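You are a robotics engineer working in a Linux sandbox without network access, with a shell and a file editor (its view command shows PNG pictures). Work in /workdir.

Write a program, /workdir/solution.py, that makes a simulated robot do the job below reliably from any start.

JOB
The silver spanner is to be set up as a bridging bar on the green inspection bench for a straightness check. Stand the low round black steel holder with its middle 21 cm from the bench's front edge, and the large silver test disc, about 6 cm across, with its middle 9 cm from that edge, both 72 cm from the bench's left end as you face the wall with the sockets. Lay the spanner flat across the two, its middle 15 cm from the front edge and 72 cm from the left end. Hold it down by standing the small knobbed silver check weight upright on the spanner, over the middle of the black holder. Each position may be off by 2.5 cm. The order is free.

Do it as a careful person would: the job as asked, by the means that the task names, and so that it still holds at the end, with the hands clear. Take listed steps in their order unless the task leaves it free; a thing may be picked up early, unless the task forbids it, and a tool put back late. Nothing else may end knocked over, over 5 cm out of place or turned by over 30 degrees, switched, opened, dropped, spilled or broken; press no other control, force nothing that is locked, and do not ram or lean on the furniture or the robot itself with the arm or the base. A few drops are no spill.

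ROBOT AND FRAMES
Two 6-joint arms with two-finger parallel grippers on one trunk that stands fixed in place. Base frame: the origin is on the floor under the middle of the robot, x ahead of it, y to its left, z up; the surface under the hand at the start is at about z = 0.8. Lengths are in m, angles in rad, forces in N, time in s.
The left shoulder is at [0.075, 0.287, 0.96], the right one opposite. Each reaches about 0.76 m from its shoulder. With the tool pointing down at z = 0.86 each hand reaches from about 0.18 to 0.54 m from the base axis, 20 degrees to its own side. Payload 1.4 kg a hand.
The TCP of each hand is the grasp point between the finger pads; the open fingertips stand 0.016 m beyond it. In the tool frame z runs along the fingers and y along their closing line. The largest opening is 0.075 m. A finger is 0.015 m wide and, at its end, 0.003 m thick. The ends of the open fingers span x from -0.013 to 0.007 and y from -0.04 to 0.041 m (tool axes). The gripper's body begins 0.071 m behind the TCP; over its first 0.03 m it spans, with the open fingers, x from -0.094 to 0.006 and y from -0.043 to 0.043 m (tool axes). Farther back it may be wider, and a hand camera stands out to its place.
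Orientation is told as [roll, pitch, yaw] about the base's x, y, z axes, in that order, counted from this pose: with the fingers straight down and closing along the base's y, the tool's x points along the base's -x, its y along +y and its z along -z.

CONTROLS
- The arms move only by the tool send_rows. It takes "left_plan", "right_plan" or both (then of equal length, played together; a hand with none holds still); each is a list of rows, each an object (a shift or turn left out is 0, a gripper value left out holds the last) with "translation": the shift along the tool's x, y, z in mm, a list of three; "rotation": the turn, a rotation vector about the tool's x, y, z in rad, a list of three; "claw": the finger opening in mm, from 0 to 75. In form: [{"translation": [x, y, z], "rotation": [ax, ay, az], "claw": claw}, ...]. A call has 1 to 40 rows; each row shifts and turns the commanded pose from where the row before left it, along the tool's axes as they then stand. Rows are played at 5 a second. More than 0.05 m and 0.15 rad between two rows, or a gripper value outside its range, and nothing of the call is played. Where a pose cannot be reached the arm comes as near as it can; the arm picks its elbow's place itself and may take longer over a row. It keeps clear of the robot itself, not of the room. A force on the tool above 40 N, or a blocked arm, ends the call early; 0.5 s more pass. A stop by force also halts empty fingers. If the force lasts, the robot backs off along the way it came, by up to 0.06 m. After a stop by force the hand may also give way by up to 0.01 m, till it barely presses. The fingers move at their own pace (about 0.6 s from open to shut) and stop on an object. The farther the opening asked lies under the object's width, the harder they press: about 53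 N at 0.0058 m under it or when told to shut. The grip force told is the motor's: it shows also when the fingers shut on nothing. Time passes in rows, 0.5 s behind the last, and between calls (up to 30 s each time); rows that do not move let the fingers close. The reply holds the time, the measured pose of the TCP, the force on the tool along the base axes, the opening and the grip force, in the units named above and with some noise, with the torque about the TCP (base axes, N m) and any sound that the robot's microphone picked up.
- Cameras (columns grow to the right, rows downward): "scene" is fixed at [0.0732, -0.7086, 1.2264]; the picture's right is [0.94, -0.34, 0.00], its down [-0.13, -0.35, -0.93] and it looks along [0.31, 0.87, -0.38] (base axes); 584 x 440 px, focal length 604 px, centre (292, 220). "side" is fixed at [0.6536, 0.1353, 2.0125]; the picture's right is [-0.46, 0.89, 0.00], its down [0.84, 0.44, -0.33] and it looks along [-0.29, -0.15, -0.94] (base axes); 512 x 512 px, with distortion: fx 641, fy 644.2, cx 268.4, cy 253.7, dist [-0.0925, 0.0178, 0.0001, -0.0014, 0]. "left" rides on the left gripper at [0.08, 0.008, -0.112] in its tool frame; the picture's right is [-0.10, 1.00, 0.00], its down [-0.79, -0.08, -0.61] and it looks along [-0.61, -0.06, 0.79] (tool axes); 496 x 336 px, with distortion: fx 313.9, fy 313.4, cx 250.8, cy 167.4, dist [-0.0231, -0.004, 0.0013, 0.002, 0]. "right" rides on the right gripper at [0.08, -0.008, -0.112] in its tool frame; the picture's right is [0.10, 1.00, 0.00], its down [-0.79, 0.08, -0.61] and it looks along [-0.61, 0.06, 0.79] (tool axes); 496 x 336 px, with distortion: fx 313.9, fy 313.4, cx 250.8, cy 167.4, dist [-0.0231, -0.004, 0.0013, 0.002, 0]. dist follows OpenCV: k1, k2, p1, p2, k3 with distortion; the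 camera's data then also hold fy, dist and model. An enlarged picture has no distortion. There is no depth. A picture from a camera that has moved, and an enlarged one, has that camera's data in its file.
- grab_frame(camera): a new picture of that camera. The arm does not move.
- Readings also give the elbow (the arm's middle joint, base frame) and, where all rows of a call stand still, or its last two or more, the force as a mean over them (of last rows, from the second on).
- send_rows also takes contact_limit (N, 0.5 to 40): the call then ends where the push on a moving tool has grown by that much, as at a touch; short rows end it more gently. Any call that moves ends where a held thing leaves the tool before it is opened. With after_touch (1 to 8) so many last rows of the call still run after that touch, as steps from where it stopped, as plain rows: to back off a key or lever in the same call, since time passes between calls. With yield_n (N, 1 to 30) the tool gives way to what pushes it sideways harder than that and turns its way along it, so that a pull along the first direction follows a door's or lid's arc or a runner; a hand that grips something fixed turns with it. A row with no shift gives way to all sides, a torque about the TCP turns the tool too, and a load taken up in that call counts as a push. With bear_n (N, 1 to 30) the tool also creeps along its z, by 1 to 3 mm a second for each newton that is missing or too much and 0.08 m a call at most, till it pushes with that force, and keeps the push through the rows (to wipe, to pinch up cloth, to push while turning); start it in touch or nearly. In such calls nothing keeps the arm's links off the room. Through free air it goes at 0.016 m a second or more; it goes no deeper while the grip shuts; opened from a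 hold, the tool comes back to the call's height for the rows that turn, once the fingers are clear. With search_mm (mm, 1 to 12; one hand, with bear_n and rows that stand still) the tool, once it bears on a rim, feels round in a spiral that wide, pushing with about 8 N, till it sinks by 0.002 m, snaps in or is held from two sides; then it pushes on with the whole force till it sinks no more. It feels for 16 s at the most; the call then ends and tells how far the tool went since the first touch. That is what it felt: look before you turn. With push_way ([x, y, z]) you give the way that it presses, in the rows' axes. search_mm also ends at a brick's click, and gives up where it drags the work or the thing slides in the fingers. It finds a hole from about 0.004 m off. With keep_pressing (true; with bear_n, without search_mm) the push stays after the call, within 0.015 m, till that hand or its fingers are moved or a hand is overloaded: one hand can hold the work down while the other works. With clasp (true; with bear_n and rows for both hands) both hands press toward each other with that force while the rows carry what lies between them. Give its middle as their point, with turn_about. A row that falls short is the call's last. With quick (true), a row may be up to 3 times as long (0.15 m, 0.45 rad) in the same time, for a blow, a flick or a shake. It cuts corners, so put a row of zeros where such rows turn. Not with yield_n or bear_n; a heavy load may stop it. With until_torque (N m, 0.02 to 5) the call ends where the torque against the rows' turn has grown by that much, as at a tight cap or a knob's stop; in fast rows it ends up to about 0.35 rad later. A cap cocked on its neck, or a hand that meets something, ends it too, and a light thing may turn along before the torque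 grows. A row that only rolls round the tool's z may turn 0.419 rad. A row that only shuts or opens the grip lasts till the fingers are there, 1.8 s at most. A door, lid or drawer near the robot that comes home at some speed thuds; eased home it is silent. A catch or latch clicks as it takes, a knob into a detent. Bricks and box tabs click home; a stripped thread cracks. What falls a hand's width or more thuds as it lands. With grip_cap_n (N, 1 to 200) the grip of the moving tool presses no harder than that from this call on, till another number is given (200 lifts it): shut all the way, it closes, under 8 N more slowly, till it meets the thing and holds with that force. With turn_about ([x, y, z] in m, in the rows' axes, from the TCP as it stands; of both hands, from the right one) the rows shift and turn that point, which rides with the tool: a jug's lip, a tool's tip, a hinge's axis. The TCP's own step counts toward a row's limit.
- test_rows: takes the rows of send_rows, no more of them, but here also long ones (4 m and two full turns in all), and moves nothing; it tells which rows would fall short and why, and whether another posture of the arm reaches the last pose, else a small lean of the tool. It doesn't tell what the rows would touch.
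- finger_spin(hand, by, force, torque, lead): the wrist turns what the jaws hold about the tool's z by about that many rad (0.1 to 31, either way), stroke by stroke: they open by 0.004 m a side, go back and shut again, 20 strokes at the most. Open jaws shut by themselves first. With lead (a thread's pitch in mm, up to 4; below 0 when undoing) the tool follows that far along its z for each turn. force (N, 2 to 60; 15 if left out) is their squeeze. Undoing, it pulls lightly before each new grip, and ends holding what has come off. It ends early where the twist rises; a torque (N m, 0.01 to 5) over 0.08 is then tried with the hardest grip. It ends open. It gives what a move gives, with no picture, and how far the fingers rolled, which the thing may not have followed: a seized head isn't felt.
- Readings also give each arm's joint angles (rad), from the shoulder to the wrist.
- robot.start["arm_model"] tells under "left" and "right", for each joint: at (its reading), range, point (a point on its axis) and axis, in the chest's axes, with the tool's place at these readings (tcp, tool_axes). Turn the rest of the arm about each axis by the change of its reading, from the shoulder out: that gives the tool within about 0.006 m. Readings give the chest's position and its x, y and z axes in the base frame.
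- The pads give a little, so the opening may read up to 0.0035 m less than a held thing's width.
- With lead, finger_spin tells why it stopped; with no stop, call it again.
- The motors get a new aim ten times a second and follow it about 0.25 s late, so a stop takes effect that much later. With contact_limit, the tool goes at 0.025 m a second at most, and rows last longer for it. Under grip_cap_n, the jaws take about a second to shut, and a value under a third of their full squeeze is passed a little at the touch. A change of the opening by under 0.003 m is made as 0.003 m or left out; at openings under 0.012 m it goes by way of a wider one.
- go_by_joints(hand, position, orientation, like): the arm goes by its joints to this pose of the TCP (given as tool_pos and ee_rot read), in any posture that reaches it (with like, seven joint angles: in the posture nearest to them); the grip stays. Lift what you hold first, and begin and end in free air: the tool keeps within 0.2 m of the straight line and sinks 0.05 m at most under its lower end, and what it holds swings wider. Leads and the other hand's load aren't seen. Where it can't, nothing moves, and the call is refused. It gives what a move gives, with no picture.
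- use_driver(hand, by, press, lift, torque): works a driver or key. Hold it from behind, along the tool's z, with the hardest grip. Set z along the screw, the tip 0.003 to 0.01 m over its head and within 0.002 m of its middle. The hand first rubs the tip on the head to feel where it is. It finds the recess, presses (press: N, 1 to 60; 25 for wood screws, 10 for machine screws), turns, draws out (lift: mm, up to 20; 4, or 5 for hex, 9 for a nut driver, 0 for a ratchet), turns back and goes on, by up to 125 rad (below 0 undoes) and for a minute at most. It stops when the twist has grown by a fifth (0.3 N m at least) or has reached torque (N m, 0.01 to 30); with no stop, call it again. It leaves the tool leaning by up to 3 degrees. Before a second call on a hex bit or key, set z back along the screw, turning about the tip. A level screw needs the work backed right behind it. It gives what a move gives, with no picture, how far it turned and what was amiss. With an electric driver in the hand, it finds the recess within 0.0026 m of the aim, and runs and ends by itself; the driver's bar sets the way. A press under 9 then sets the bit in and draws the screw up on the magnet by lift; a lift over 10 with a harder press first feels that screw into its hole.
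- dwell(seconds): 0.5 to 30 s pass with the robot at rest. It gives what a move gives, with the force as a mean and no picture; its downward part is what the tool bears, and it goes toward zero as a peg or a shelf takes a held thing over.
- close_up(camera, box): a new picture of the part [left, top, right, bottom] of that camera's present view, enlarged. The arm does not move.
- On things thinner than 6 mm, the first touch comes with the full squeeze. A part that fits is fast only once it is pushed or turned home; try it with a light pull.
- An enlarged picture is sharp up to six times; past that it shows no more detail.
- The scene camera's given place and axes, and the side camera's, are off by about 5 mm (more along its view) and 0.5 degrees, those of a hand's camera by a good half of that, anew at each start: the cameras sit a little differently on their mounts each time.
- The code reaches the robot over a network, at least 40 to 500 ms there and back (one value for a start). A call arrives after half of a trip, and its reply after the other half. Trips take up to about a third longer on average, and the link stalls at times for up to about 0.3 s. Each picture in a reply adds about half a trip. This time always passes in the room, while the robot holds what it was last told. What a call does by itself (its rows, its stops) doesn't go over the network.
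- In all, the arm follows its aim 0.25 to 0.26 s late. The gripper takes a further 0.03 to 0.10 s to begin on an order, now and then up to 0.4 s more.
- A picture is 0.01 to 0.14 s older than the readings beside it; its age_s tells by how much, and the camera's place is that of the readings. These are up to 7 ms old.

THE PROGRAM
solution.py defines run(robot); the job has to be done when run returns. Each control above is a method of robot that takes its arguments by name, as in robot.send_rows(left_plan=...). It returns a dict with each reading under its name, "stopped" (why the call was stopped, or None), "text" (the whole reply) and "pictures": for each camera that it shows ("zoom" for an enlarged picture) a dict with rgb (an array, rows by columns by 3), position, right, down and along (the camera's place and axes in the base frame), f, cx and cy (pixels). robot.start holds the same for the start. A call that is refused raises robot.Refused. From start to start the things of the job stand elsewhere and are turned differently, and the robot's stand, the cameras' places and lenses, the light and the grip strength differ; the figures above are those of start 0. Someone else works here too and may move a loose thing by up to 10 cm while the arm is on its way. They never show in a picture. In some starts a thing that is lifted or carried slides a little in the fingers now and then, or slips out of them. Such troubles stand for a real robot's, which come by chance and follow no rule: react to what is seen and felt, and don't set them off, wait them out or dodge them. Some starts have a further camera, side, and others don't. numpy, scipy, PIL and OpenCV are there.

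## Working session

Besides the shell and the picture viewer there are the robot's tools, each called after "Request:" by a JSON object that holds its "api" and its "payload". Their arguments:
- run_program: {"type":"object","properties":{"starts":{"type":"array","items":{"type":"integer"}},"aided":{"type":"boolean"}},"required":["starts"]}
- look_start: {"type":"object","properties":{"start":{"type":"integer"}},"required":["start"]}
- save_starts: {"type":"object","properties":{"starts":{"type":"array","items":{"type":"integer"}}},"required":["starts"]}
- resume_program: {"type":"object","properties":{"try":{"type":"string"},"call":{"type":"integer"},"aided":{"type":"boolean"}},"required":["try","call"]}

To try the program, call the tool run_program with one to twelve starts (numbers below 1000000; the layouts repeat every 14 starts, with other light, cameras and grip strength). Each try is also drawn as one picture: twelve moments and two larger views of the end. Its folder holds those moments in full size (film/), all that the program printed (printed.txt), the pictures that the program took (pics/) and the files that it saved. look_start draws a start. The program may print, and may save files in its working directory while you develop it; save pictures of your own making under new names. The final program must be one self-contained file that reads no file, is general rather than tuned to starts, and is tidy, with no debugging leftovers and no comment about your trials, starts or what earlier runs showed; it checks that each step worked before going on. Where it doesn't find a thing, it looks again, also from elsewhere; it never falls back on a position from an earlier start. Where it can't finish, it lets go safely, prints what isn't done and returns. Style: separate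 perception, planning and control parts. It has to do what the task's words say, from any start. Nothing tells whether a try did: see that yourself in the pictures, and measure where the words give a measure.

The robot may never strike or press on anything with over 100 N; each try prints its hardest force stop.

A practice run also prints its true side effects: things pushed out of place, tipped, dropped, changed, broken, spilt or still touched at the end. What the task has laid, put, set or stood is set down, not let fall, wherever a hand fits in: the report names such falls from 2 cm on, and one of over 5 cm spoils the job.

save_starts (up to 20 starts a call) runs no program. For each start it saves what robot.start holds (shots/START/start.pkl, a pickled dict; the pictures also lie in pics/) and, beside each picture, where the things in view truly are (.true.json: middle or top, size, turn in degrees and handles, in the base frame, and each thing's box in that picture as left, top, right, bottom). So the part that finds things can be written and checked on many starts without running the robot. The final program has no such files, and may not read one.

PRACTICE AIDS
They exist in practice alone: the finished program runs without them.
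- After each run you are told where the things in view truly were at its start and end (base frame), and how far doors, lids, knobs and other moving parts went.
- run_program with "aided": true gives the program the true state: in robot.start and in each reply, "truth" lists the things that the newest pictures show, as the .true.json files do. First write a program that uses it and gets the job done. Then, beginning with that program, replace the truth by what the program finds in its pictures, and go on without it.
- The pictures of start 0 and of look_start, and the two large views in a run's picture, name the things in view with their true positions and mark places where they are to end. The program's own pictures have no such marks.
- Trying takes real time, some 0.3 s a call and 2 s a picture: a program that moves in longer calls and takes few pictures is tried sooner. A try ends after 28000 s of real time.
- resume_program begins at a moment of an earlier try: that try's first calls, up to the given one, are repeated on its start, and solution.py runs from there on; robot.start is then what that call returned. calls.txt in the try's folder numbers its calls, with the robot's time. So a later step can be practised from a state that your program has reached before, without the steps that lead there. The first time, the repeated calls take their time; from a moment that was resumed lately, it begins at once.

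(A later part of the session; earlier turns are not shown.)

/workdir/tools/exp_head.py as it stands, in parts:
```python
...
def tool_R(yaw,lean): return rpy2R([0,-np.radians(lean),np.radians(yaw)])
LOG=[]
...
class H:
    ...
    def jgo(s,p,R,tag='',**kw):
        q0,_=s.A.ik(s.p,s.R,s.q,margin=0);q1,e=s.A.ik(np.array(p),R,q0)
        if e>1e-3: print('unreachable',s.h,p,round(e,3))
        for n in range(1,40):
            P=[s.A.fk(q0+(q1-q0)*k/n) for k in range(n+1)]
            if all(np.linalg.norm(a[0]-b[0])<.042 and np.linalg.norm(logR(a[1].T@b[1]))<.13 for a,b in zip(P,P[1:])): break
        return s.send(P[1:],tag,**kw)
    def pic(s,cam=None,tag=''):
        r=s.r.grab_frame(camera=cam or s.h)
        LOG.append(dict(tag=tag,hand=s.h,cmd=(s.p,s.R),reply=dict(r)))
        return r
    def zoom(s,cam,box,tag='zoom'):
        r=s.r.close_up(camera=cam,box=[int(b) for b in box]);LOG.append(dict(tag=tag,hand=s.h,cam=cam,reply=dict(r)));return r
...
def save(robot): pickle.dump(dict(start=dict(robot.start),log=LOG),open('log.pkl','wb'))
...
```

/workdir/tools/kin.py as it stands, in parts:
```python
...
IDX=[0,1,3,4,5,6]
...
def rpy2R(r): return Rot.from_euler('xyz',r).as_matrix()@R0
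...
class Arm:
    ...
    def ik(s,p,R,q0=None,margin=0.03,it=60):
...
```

```bash
cd /workdir; python3 - <<'E'
import sys;sys.path.insert(0,'tools')
from kin import *
import pickle,cv2
np.set_printoptions(suppress=True,linewidth=200,precision=1)
d=pickle.load(open('runs/006_start1/log.pkl','rb'));A=Arm(d['start'],'right')
for ax in (2,1,0):
    E=[e for e in d['log'] if e['tag']==f'step{ax}']
    print('axis',ax,'cmd',np.array([e['cmd'][0][ax]-E[0]['cmd'][0][ax] for e in E])*1000)
    for k in range(3): print('   meas',k,np.array([e['reply']['right_tool_pos'][k]-E[0]['cmd'][0][k] for e in E])*1000)
    L=[]
    for e in E:
        r=e['reply'];q=np.array(r['right_joint angles'])[IDX];qc,_=A.ik(*e['cmd'],q0=q,margin=0);L.append((qc-q)*1000)
    print(np.round(np.array(L).T).astype(int))
last=None;o=[]
for e in d['log']:
    r=e['reply']
    if 't' in r: last=r
    if e['tag']=='sweep' and e['hand']=='right':
        p=r['pictures']['right'];R=rpy2R(last['right_ee_rot']);o.append(R.T@(p['position']-last['right_tool_pos'])*1000)
print(np.array(o).T)
ims=[e['reply']['pictures']['zoom']['rgb'][:,:,::-1] for e in d['log'] if e['tag'] in('zoom','fingers','weight','spanner')]
print([i.shape for i in ims])
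M=np.zeros((512*3,584*3,3),np.uint8)
for k,i in enumerate(ims): M[k//3*512:k//3*512+i.shape[0],k%3*584:k%3*584+i.shape[1]]=i
cv2.imwrite('tmp/a.png',M[:-170])
ims=[cv2.resize(e['reply']['pictures'][e['hand']]['rgb'][:,:,::-1],(298,202),interpolation=cv2.INTER_AREA) for e in d['log'] if e['tag']=='sweep'][:20]
cv2.imwrite('tmp/b.png',np.vstack([np.hstack(ims[i*5:i*5+5]) for i in range(4)]))
E
```

```text
axis 2 cmd [ 0. -2. -4. -6. -8. -6. -4. -2.  0.  2.  4.  6.  8.]
   meas 0 [-1.1  0.2  1.   1.6  1.3  1.1  0.5 -0.4 -0.9 -0.9 -0.5 -0.1 -0.6]
   meas 1 [-0.6 -0.5  0.3  0.4  0.2  0.1 -0.1 -0.6 -0.4  0.3 -0.5 -0.4 -1. ]
   meas 2 [ 1.7  1.8  1.1 -0.2 -2.5 -2.5 -2.8 -2.4 -1.1  0.9  2.1  4.1  4.6]
[[  1   3   1   3   3   1   1   1   1  -1   1   1   1]
 [ 11  13  14  14  14  12  10   8   6   4   2   0  -2]
 [-11  -5   0   2  -1  -7 -12 -14 -14 -11 -13  -9 -14]
 [  6   1   1  -1   2   8  13  13  13   9  11   9  12]
 [ -1  -1  -1  -1  -1  -1  -1  -1  -1  -1  -1  -1  -1]
 [ -7  -5  -7  -7  -7  -7  -7  -7  -7  -3  -3  -3  -3]]
axis 1 cmd [ 0. -2. -4. -6. -8. -6. -4. -2.  0.  2.  4.  6.  8.]
   meas 0 [-0.4  0.3  0.9  1.   0.3  0.3 -0.2 -0.4  0.5  0.   0.3  0.3  0.8]
   meas 1 [ 0.6 -0.8 -2.3 -4.1 -6.2 -6.3 -5.4 -4.8 -2.3  0.4  2.2  5.3  7.3]
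   meas 2 [-3.6 -3.4 -3.3 -3.6 -4.2 -4.3 -4.3 -4.1 -2.3 -1.2  0.1  0.9  1.8]
[[ -2  -3  -4  -3  -5   0   3   4   6   4   5   4   5]
 [ -5  -9 -10 -14 -15 -11  -8  -4   0   4   6  10   8]
 [ -9  -3   2   4   4  -1  -6 -11  -9 -10 -10 -11  -7]
 [  8   7   5   3   1   3   5   7   8   9   9  11   9]
 [ -3  -3  -5  -4  -4  -2  -1   1   0   2   3   5   6]
 [ -4  -2  -3  -3  -2   2   6   8   7   6   7   6   5]]
axis 0 cmd [ 0. -2. -4. -6. -8. -6. -4. -2.  0.  2.  4.  6.  8.]
   meas 0 [ 2.5  1.2 -2.6 -5.1 -7.1 -6.9 -5.7 -4.3 -2.3  0.8  3.   5.1  6.7]
   meas 1 [ 0.2  0.1 -1.6 -0.9 -1.2 -1.2 -1.5 -0.7 -0.3  1.6  2.1  1.5  1.6]
   meas 2 [ 2.   1.4 -2.8 -4.4 -3.7 -3.8 -3.2 -1.9  0.2  2.   1.7  1.2  1.3]
[[  5   7   7   6   5   5   3   1   0  -2  -3  -2  -5]
 [  3  -3  -9 -14 -13  -7   0   6  10  12   9   9  11]
 [  2   6   1   3   5  -4 -11 -15 -17  -9 -10 -10 -12]
 [  6   4   1   1  -2   3   5   8  10   8  11  11  10]
 [  7   8   9   8   7   7   7   6   5   3   3   3   2]
 [  7   7   8   7   8   5   5   3   0  -2  -4  -2  -2]]
[[  79.6   79.2   79.3   79.1   79.8   79.1   79.4   79.4   79.4   79.3   79.6]
 [  -7.8   -8.1   -8.5   -8.4   -8.5   -9.    -8.6   -8.2   -8.1   -7.8   -8.5]
 [-111.4 -111.9 -111.8 -111.5 -111.1 -110.7 -111.4 -111.2 -111.4 -111.6 -110.9]]
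[(331, 496, 3), (331, 496, 3), (440, 584, 3), (512, 512, 3), (440, 584, 3), (512, 512, 3), (331, 496, 3), (331, 496, 3), (331, 496, 3)]
```

View /workdir/tmp/a.png

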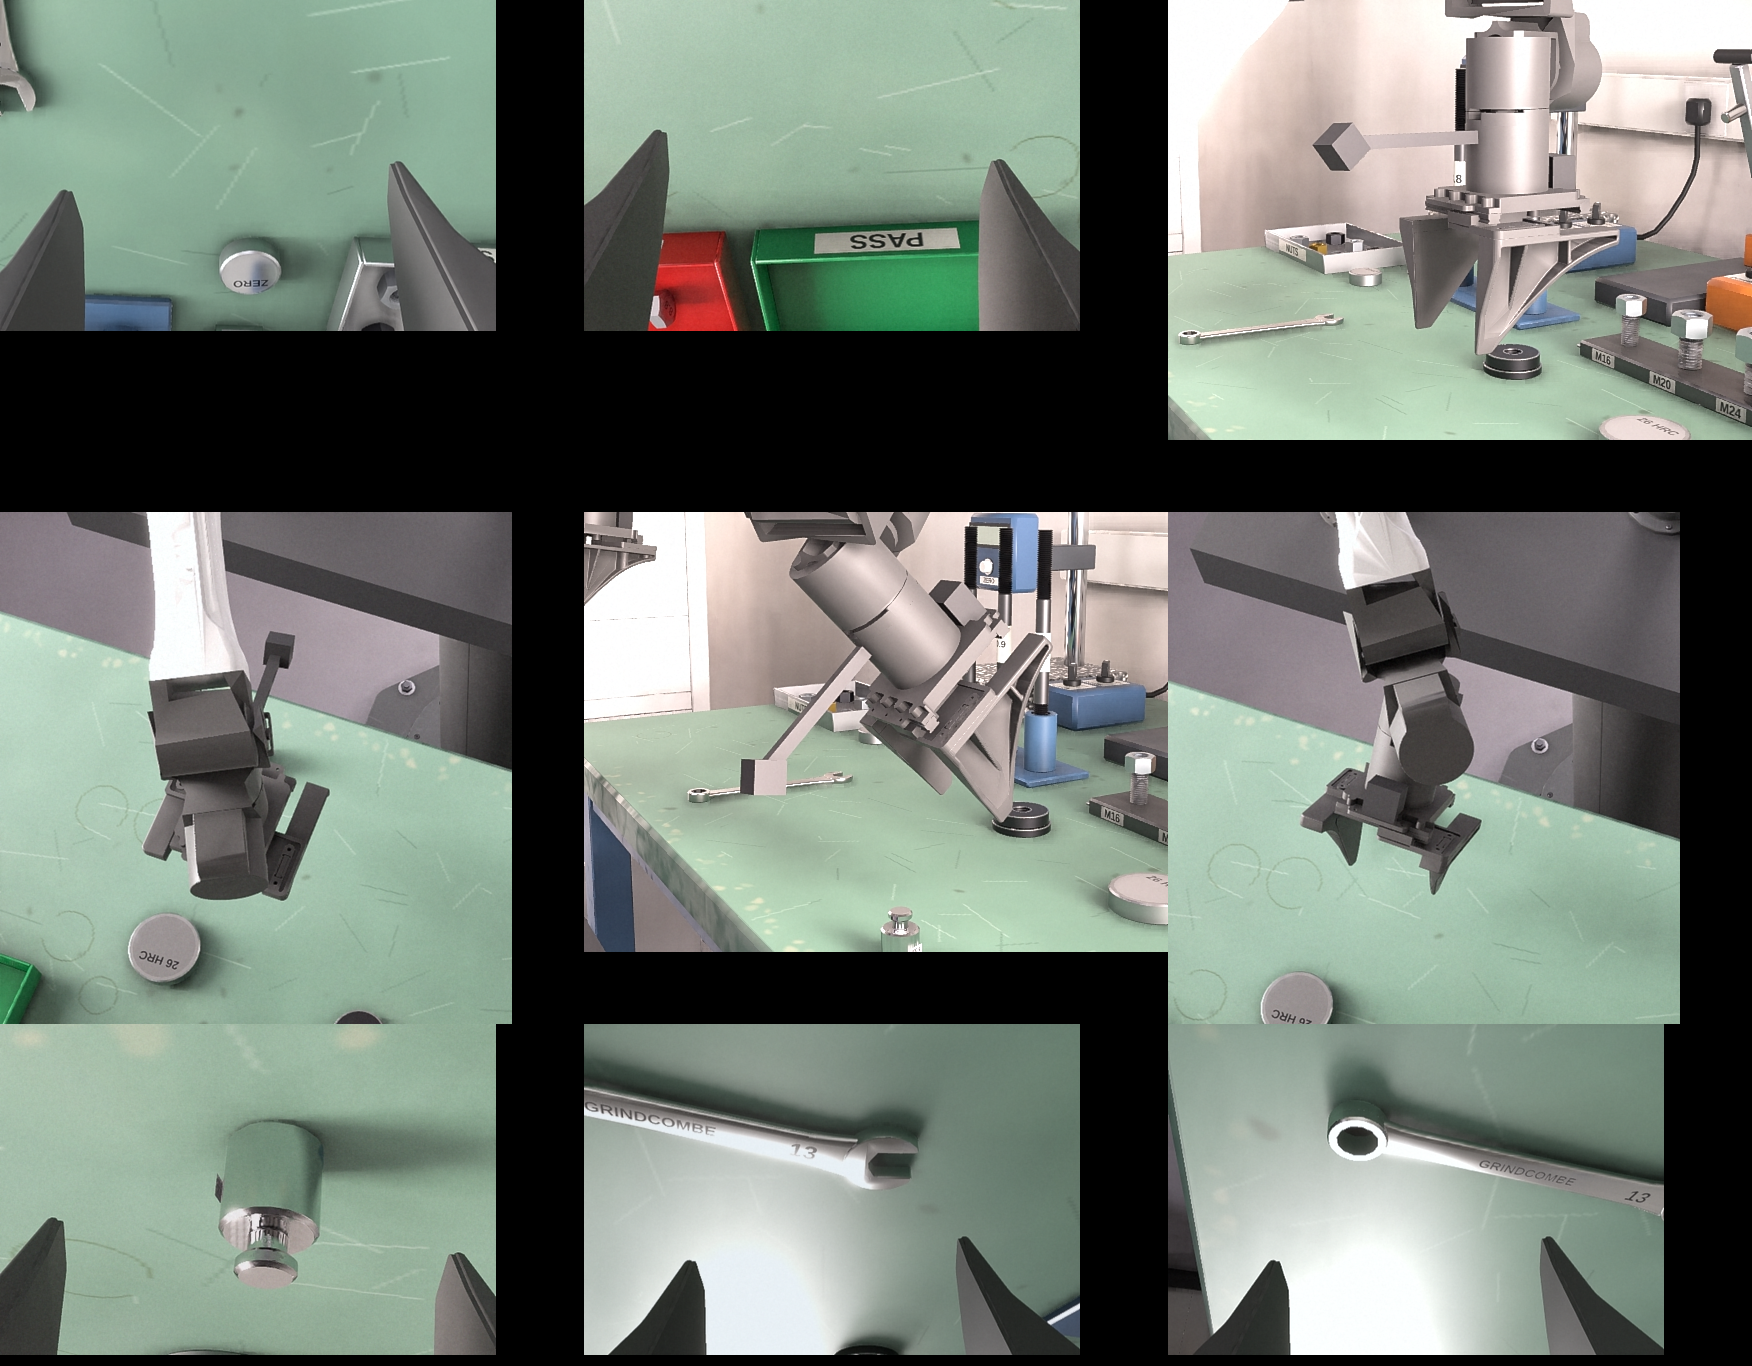

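View /workdir/tmp/b.png

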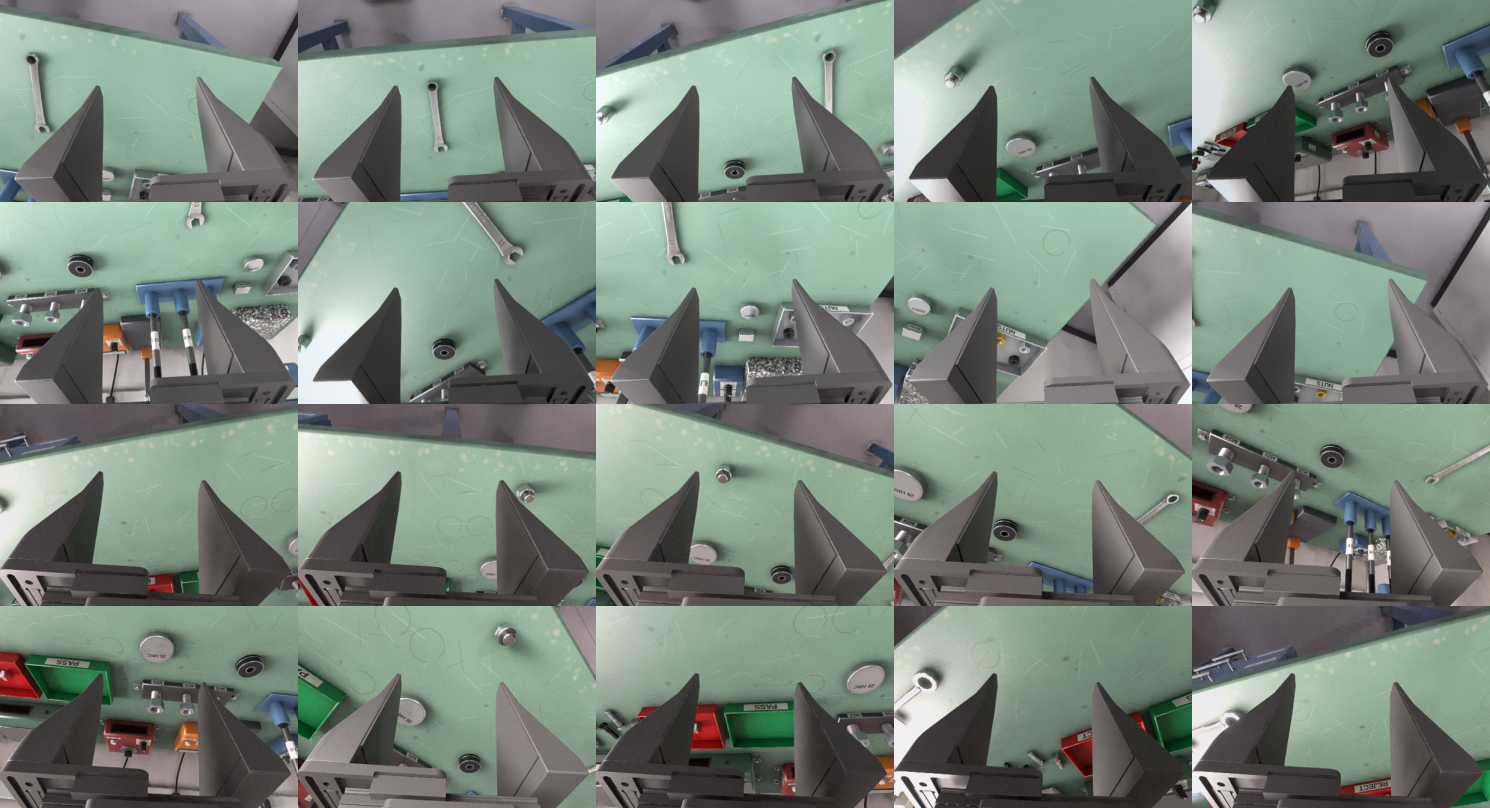

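```bash
cd /workdir
cat tools/exp_head.py - > solution.py <<'E'
SV={'left':[(0.28,0.12,0.98,0,-5),(0.40,0.10,0.95,-20,12),(0.43,0.20,1.02,0,22),(0.33,0.2,0.92,-10,20),(0.27,0.28,0.98,0,-5),(0.38,0.26,0.96,35,0),(0.42,0.40,1.0,20,10),(0.28,0.44,0.98,15,-5),(0.30,0.54,0.98,30,0)],
'right':[(0.28,-0.10,0.98,0,-5),(0.33,0.0,0.96,25,5),(0.42,-0.03,1.02,25,24),(0.43,-0.18,1.02,0,20),(0.40,-0.20,0.96,40,0),(0.27,-0.26,0.98,15,-5),(0.34,-0.25,0.92,-10,22),(0.42,-0.36,1.0,0,10),(0.27,-0.45,0.98,0,-5)]}
def run(robot):
    T={t['name']:t for t in robot.start['truth']}
    L=H(robot,'left');Rr=H(robot,'right')
    def park(A): A.jgo([0.27,0.5 if A is L else -0.47,0.98],tool_R(0,0))
    park(Rr)
    for A in (L,Rr):
        for k,(x,y,z,yaw,lean) in enumerate(SV[A.h]):
            A.jgo([x,y,z],tool_R(yaw,lean));r=A.pic(tag='sweep')
            for t in r['truth']: T[t['name']]=t
            if k==0: A.zoom(A.h,[130,60,380,200],'fingers')
    for n,lean in (('threaded bolt holder',30),('hardness test block',30),('spanner',10),('check weight',15)):
        w=np.array(T[n]['centre']);A=L if w[1]>0 else Rr
        yaw=0 if n=='spanner' else np.degrees(np.arctan2(w[1]-A.A.pt[0][1],w[0]-0.06))
        p=np.array([w[0]-0.03*np.cos(np.radians(yaw)),w[1]-0.03*np.sin(np.radians(yaw)),0.885])
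        while A.A.ik(p,tool_R(yaw,lean))[1]>1e-3 and lean<50: lean+=5
        A.jgo([min(p[0],0.5),p[1],0.96],tool_R(yaw,lean+5));A.jgo(p,tool_R(yaw,lean));A.pic(tag='hover '+n);A.zoom(A.h,[126,10,374,178],'hoverzoom '+n)
        A.jgo([min(p[0],0.5),p[1],0.96],tool_R(yaw,lean+5));park(A)
    LOG.append(dict(tag='truth',reply={},T=T))
    save(robot)
E
```

```text
(no output)
```

Request:
{"api": "run_program", "payload": {"starts": [0,2,3,5,6,7], "aided": true}}

```text
start 0: the program ran to its end; ended at 97 s after 63 calls; force stops 0; side effects: none; picture: runs/007_start0/film.png
truly, at the start (base frame, m): threaded bolt holder middle [0.573, -0.055, 0.809], turned -36.0 degrees; inspection bench front top [0.37, -0.05, 0.8], turned -90.0 degrees; hardness test block middle [0.496, -0.141, 0.807], turned -96.0 degrees; spanner middle [0.475, 0.092, 0.804], turned 0.0 degrees; check weight middle [0.369, -0.214, 0.818], turned 127.0 degrees; m-twenty-four gauged nut middle [0.63, -0.145, 0.855], turned -90.0 degrees; m-sixteen test stud middle [0.64, 0.113, 0.933], turned -90.0 degrees; m-twenty gauged nut middle [0.63, -0.07, 0.854], turned -90.0 degrees; m-sixteen test stud middle [0.64, 0.183, 0.933], turned -90.0 degrees; m-sixteen gauged nut middle [0.63, 0.005, 0.853], turned -90.0 degrees; m-sixteen test stud middle [0.64, 0.253, 0.933], turned -90.0 degrees; sorting tray middle [0.62, -0.34, 0.815], turned -90.0 degrees; stud rack middle [0.64, 0.183, 0.834], turned -90.0 degrees; bare steel zero plate middle [0.56, 0.338, 0.807], turned -83.0 degrees
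truly, at the end (base frame, m): threaded bolt holder middle [0.573, -0.055, 0.809], turned -36.0 degrees; inspection bench front top [0.37, -0.05, 0.8], turned -90.0 degrees; hardness test block middle [0.496, -0.141, 0.807], turned -96.0 degrees; spanner middle [0.475, 0.092, 0.804], turned 0.0 degrees; check weight middle [0.292, -0.273, 0.818], turned 115.0 degrees; m-sixteen hex nut middle [0.572, 0.503, 0.81], turned -54.0 degrees; m-sixteen hex nut middle [0.572, 0.441, 0.81], turned -67.0 degrees; m-sixteen hex nut middle [0.572, 0.565, 0.81], turned -38.0 degrees; sample tray middle [0.6, 0.503, 0.812], turned -90.0 degrees; bare steel zero plate middle [0.56, 0.338, 0.807], turned -83.0 degrees; m-sixteen hex bolt middle [0.62, -0.53, 0.813], turned -170.0 degrees; sorting tray middle [0.62, -0.53, 0.815], turned -90.0 degrees; m-sixteen hex nut middle [0.628, 0.503, 0.81], turned -67.0 degrees; m-sixteen hex nut middle [0.628, 0.441, 0.81], turned -55.0 degrees; m-sixteen hex nut middle [0.628, 0.565, 0.81], turned -81.0 degrees; sorting tray middle [0.62, -0.34, 0.815], turned -90.0 degrees
truly, parts that move: coating thickness gauge power switch turns from 0 (shut) to 90 (open) degrees: 0 at the start, 0 to 0 on the way, 0 at the end; torque checker power switch turns from 0 (shut) to 90 (open) degrees: 0 at the start, 0 to 0 on the way, 0 at the end; coating thickness gauge zero button slides from 0 (shut) to 4 (open) mm: -0 at the start, -0 to -0 on the way, -0 at the end

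start 2: the program ran to its end; ended at 85 s after 63 calls; force stops 0; side effects: none; picture: runs/007_start2/film.png
truly, at the start (base frame, m): threaded bolt holder middle [0.592, -0.047, 0.809], turned 148.0 degrees; inspection bench front top [0.42, -0.1, 0.8], turned -90.0 degrees; hardness test block middle [0.588, -0.164, 0.807], turned 93.0 degrees; spanner middle [0.476, 0.176, 0.804], turned 0.0 degrees; check weight middle [0.371, -0.162, 0.818], turned 125.0 degrees; m-twenty-four gauged nut middle [0.68, -0.195, 0.855], turned -90.0 degrees; m-twenty gauged nut middle [0.68, -0.12, 0.854], turned -90.0 degrees; m-sixteen gauged nut middle [0.68, -0.045, 0.853], turned -90.0 degrees; sorting tray middle [0.67, -0.39, 0.815], turned -90.0 degrees; m-sixteen test stud middle [0.69, 0.123, 0.933], turned -90.0 degrees
truly, at the end (base frame, m): threaded bolt holder middle [0.592, -0.047, 0.809], turned 148.0 degrees; inspection bench front top [0.42, -0.1, 0.8], turned -90.0 degrees; hardness test block middle [0.588, -0.164, 0.807], turned 93.0 degrees; spanner middle [0.476, 0.176, 0.804], turned 0.0 degrees; check weight middle [0.407, -0.125, 0.818], turned 124.0 degrees; m-sixteen hex nut middle [0.622, 0.513, 0.81], turned -54.0 degrees; m-sixteen hex nut middle [0.622, 0.451, 0.81], turned -67.0 degrees; m-sixteen hex nut middle [0.622, 0.575, 0.81], turned -38.0 degrees; bare steel zero plate middle [0.61, 0.348, 0.807], turned -83.0 degrees; sample tray middle [0.65, 0.513, 0.812], turned -90.0 degrees; m-sixteen hex nut middle [0.678, 0.513, 0.81], turned -67.0 degrees; sorting tray middle [0.67, -0.39, 0.815], turned -90.0 degrees; m-sixteen hex nut middle [0.678, 0.451, 0.81], turned -55.0 degrees; m-sixteen hex nut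 middle [0.678, 0.575, 0.81], turned -81.0 degrees
truly, parts that move: coating thickness gauge power switch turns from 0 (shut) to 90 (open) degrees: 0 at the start, 0 to 0 on the way, 0 at the end; coating thickness gauge zero button slides from 0 (shut) to 4 (open) mm: -0 at the start, -0 to -0 on the way, -0 at the end; torque checker clear button slides from 0 (shut) to 4 (open) mm: -0 at the start, -0 to -0 on the way, -0 at the end

start 3: the program ran to its end; ended at 90 s after 63 calls; force stops 0; side effects: none; picture: runs/007_start3/film.png
truly, at the start (base frame, m): threaded bolt holder middle [0.596, -0.083, 0.809], turned -167.0 degrees; inspection bench front top [0.42, -0.05, 0.8], turned -90.0 degrees; hardness test block middle [0.593, -0.188, 0.807], turned -79.0 degrees; spanner middle [0.404, 0.188, 0.804], turned 0.0 degrees; check weight middle [0.34, -0.179, 0.818], turned 78.0 degrees; m-twenty-four gauged nut middle [0.68, -0.145, 0.855], turned -90.0 degrees; m-twenty gauged nut middle [0.68, -0.07, 0.854], turned -90.0 degrees; sorting tray middle [0.67, -0.34, 0.815], turned -90.0 degrees; m-sixteen gauged nut middle [0.68, 0.005, 0.853], turned -90.0 degrees
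truly, at the end (base frame, m): threaded bolt holder middle [0.596, -0.083, 0.809], turned -167.0 degrees; inspection bench front top [0.42, -0.05, 0.8], turned -90.0 degrees; hardness test block middle [0.593, -0.188, 0.807], turned -79.0 degrees; spanner middle [0.404, 0.188, 0.804], turned 0.0 degrees; check weight middle [0.383, -0.124, 0.818], turned 80.0 degrees; torque wrench head middle [0.35, -0.756, 0.807], turned to 0.0 degrees (shut 0.0, open 14.0); m-sixteen hex nut middle [0.664, 0.53, 0.81], turned -54.0 degrees; m-sixteen hex nut middle [0.664, 0.468, 0.81], turned -67.0 degrees; m-sixteen hex bolt middle [0.67, -0.53, 0.813], turned -170.0 degrees; bare steel zero plate middle [0.652, 0.365, 0.807], turned -83.0 degrees; sorting tray middle [0.67, -0.53, 0.815], turned -90.0 degrees
truly, parts that move: torque wrench head turns from 0 (shut) to 14 (open) degrees: 0 at the start, 0 to 0 on the way, 0 at the end; coating thickness gauge zero button slides from 0 (shut) to 4 (open) mm: -0 at the start, -0 to -0 on the way, -0 at the end; coating thickness gauge power switch turns from 0 (shut) to 90 (open) degrees: 0 at the start, 0 to 0 on the way, 0 at the end; torque checker clear button slides from 0 (shut) to 4 (open) mm: -0 at the start, -0 to -0 on the way, -0 at the end; demagnetiser power switch turns from 0 (shut) to 90 (open) degrees: 0 at the start, 0 to 0 on the way, 0 at the end; torque checker power switch turns from 0 (shut) to 90 (open) degrees: 0 at the start, 0 to 0 on the way, 0 at the end

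start 5: the program ran to its end; ended at 65 s after 63 calls; force stops 0; side effects: none; picture: runs/007_start5/film.png
truly, at the start (base frame, m): threaded bolt holder middle [0.625, -0.05, 0.809], turned -41.0 degrees; inspection bench front top [0.47, -0.1, 0.8], turned -90.0 degrees; hardness test block middle [0.663, -0.245, 0.807], turned -60.0 degrees; spanner middle [0.493, 0.022, 0.804], turned 0.0 degrees; check weight middle [0.409, -0.315, 0.818], turned -158.0 degrees; m-twenty-four gauged nut middle [0.73, -0.195, 0.855], turned -90.0 degrees
truly, at the end (base frame, m): threaded bolt holder middle [0.625, -0.05, 0.809], turned -41.0 degrees; inspection bench front top [0.47, -0.1, 0.8], turned -90.0 degrees; hardness test block middle [0.663, -0.245, 0.807], turned -60.0 degrees; spanner middle [0.493, 0.022, 0.804], turned 0.0 degrees; check weight middle [0.409, -0.315, 0.818], turned -158.0 degrees; m-sixteen hex nut middle [0.672, 0.52, 0.81], turned -38.0 degrees; m-sixteen hex nut middle [0.672, 0.458, 0.81], turned -54.0 degrees; m-sixteen hex nut middle [0.672, 0.396, 0.81], turned -67.0 degrees
truly, parts that move: coating thickness gauge power switch turns from 0 (shut) to 90 (open) degrees: 0 at the start, 0 to 0 on the way, 0 at the end; coating thickness gauge zero button slides from 0 (shut) to 4 (open) mm: -0 at the start, -0 to -0 on the way, -0 at the end; torque checker power switch turns from 0 (shut) to 90 (open) degrees: 0 at the start, 0 to 0 on the way, 0 at the end; demagnetiser power switch turns from 0 (shut) to 90 (open) degrees: 0 at the start, 0 to 0 on the way, 0 at the end; torque checker clear button slides from 0 (shut) to 4 (open) mm: -0 at the start, -0 to -0 on the way, -0 at the end
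unreachable left [np.float64(0.46299999999999997), np.float64(0.022), 0.96] 0.01
unreachable left [np.float64(0.46299999999999997), np.float64(0.022), 0.96] 0.01

start 6: the program ran to its end; ended at 79 s after 63 calls; force stops 0; side effects: none; picture: runs/007_start6/film.png
truly, at the start (base frame, m): threaded bolt holder middle [0.679, 0.038, 0.809], turned -13.0 degrees; inspection bench front top [0.47, -0.1, 0.8], turned -90.0 degrees; hardness test block middle [0.653, -0.182, 0.807], turned -142.0 degrees; spanner middle [0.539, 0.098, 0.804], turned 0.0 degrees; check weight middle [0.425, -0.194, 0.818], turned 29.0 degrees; m-twenty-four gauged nut middle [0.73, -0.195, 0.855], turned -90.0 degrees; m-sixteen hex nut middle [0.672, 0.45, 0.81], turned -67.0 degrees; bare steel zero plate middle [0.66, 0.347, 0.807], turned -83.0 degrees; m-sixteen hex nut middle [0.672, 0.512, 0.81], turned -54.0 degrees; m-twenty gauged nut middle [0.73, -0.12, 0.854], turned -90.0 degrees
truly, at the end (base frame, m): threaded bolt holder middle [0.679, 0.038, 0.809], turned -13.0 degrees; inspection bench front top [0.47, -0.1, 0.8], turned -90.0 degrees; hardness test block middle [0.653, -0.182, 0.807], turned -142.0 degrees; spanner middle [0.539, 0.098, 0.804], turned 0.0 degrees; check weight middle [0.425, -0.194, 0.818], turned 29.0 degrees
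truly, parts that move: coating thickness gauge power switch turns from 0 (shut) to 90 (open) degrees: 0 at the start, 0 to 0 on the way, 0 at the end; coating thickness gauge zero button slides from 0 (shut) to 4 (open) mm: -0 at the start, -0 to -0 on the way, -0 at the end; torque checker power switch turns from 0 (shut) to 90 (open) degrees: 0 at the start, 0 to 0 on the way, 0 at the end; demagnetiser power switch turns from 0 (shut) to 90 (open) degrees: 0 at the start, 0 to 0 on the way, 0 at the end; torque checker hexagon turns from 0 (shut) to 12 (open) degrees: 0 at the start, 0 to 0 on the way, 0 at the end; torque checker clear button slides from 0 (shut) to 4 (open) mm: -0 at the start, -0 to -0 on the way, -0 at the end

start 7: the program ran to its end; ended at 81 s after 63 calls; force stops 0; side effects: none; picture: runs/007_start7/film.png
truly, at the start (base frame, m): threaded bolt holder middle [0.54, 0.006, 0.809], turned -35.0 degrees; inspection bench front top [0.37, -0.1, 0.8], turned -90.0 degrees; hardness test block middle [0.568, -0.15, 0.807], turned 176.0 degrees; spanner middle [0.379, 0.101, 0.804], turned 0.0 degrees; check weight middle [0.255, -0.129, 0.818], turned 20.0 degrees; m-twenty-four gauged nut middle [0.63, -0.195, 0.855], turned -90.0 degrees; m-sixteen hex nut middle [0.572, 0.447, 0.81], turned -67.0 degrees; m-twenty gauged nut middle [0.63, -0.12, 0.854], turned -90.0 degrees; bare steel zero plate middle [0.56, 0.344, 0.807], turned -83.0 degrees; m-sixteen hex nut middle [0.572, 0.509, 0.81], turned -54.0 degrees; m-sixteen gauged nut middle [0.63, -0.045, 0.853], turned -90.0 degrees; m-sixteen hex nut middle [0.572, 0.571, 0.81], turned -38.0 degrees; sample tray middle [0.6, 0.509, 0.812], turned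 -90.0 degrees; sorting tray middle [0.62, -0.39, 0.815], turned -90.0 degrees; m-sixteen hex nut middle [0.628, 0.447, 0.81], turned -55.0 degrees; m-sixteen hex nut middle [0.628, 0.509, 0.81], turned -67.0 degrees
truly, at the end (base frame, m): threaded bolt holder middle [0.54, 0.006, 0.809], turned -35.0 degrees; inspection bench front top [0.37, -0.1, 0.8], turned -90.0 degrees; hardness test block middle [0.568, -0.15, 0.807], turned 176.0 degrees; spanner middle [0.379, 0.101, 0.804], turned 0.0 degrees; check weight middle [0.255, -0.129, 0.818], turned 20.0 degrees; m-sixteen hex nut middle [0.572, 0.509, 0.81], turned -54.0 degrees; m-sixteen hex nut middle [0.572, 0.447, 0.81], turned -67.0 degrees; m-sixteen hex nut middle [0.572, 0.571, 0.81], turned -38.0 degrees; bare steel zero plate middle [0.56, 0.344, 0.807], turned -83.0 degrees; sample tray middle [0.6, 0.509, 0.812], turned -90.0 degrees; m-sixteen hex nut middle [0.628, 0.509, 0.81], turned -67.0 degrees; m-sixteen hex nut middle [0.628, 0.447, 0.81], turned -55.0 degrees; m-sixteen hex nut middle [0.628, 0.571, 0.81], turned -81.0 degrees; sorting tray middle [0.62, -0.39, 0.815], turned -90.0 degrees; m-sixteen hex bolt middle [0.62, -0.58, 0.813], turned -170.0 degrees; sorting tray middle [0.62, -0.58, 0.815], turned -90.0 degrees
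truly, parts that move: coating thickness gauge power switch turns from 0 (shut) to 90 (open) degrees: 0 at the start, 0 to 0 on the way, 0 at the end; coating thickness gauge zero button slides from 0 (shut) to 4 (open) mm: -0 at the start, -0 to -0 on the way, -0 at the end; torque checker power switch turns from 0 (shut) to 90 (open) degrees: 0 at the start, 0 to 0 on the way, 0 at the end; torque checker clear button slides from 0 (shut) to 4 (open) mm: -0 at the start, -0 to -0 on the way, -0 at the end
```

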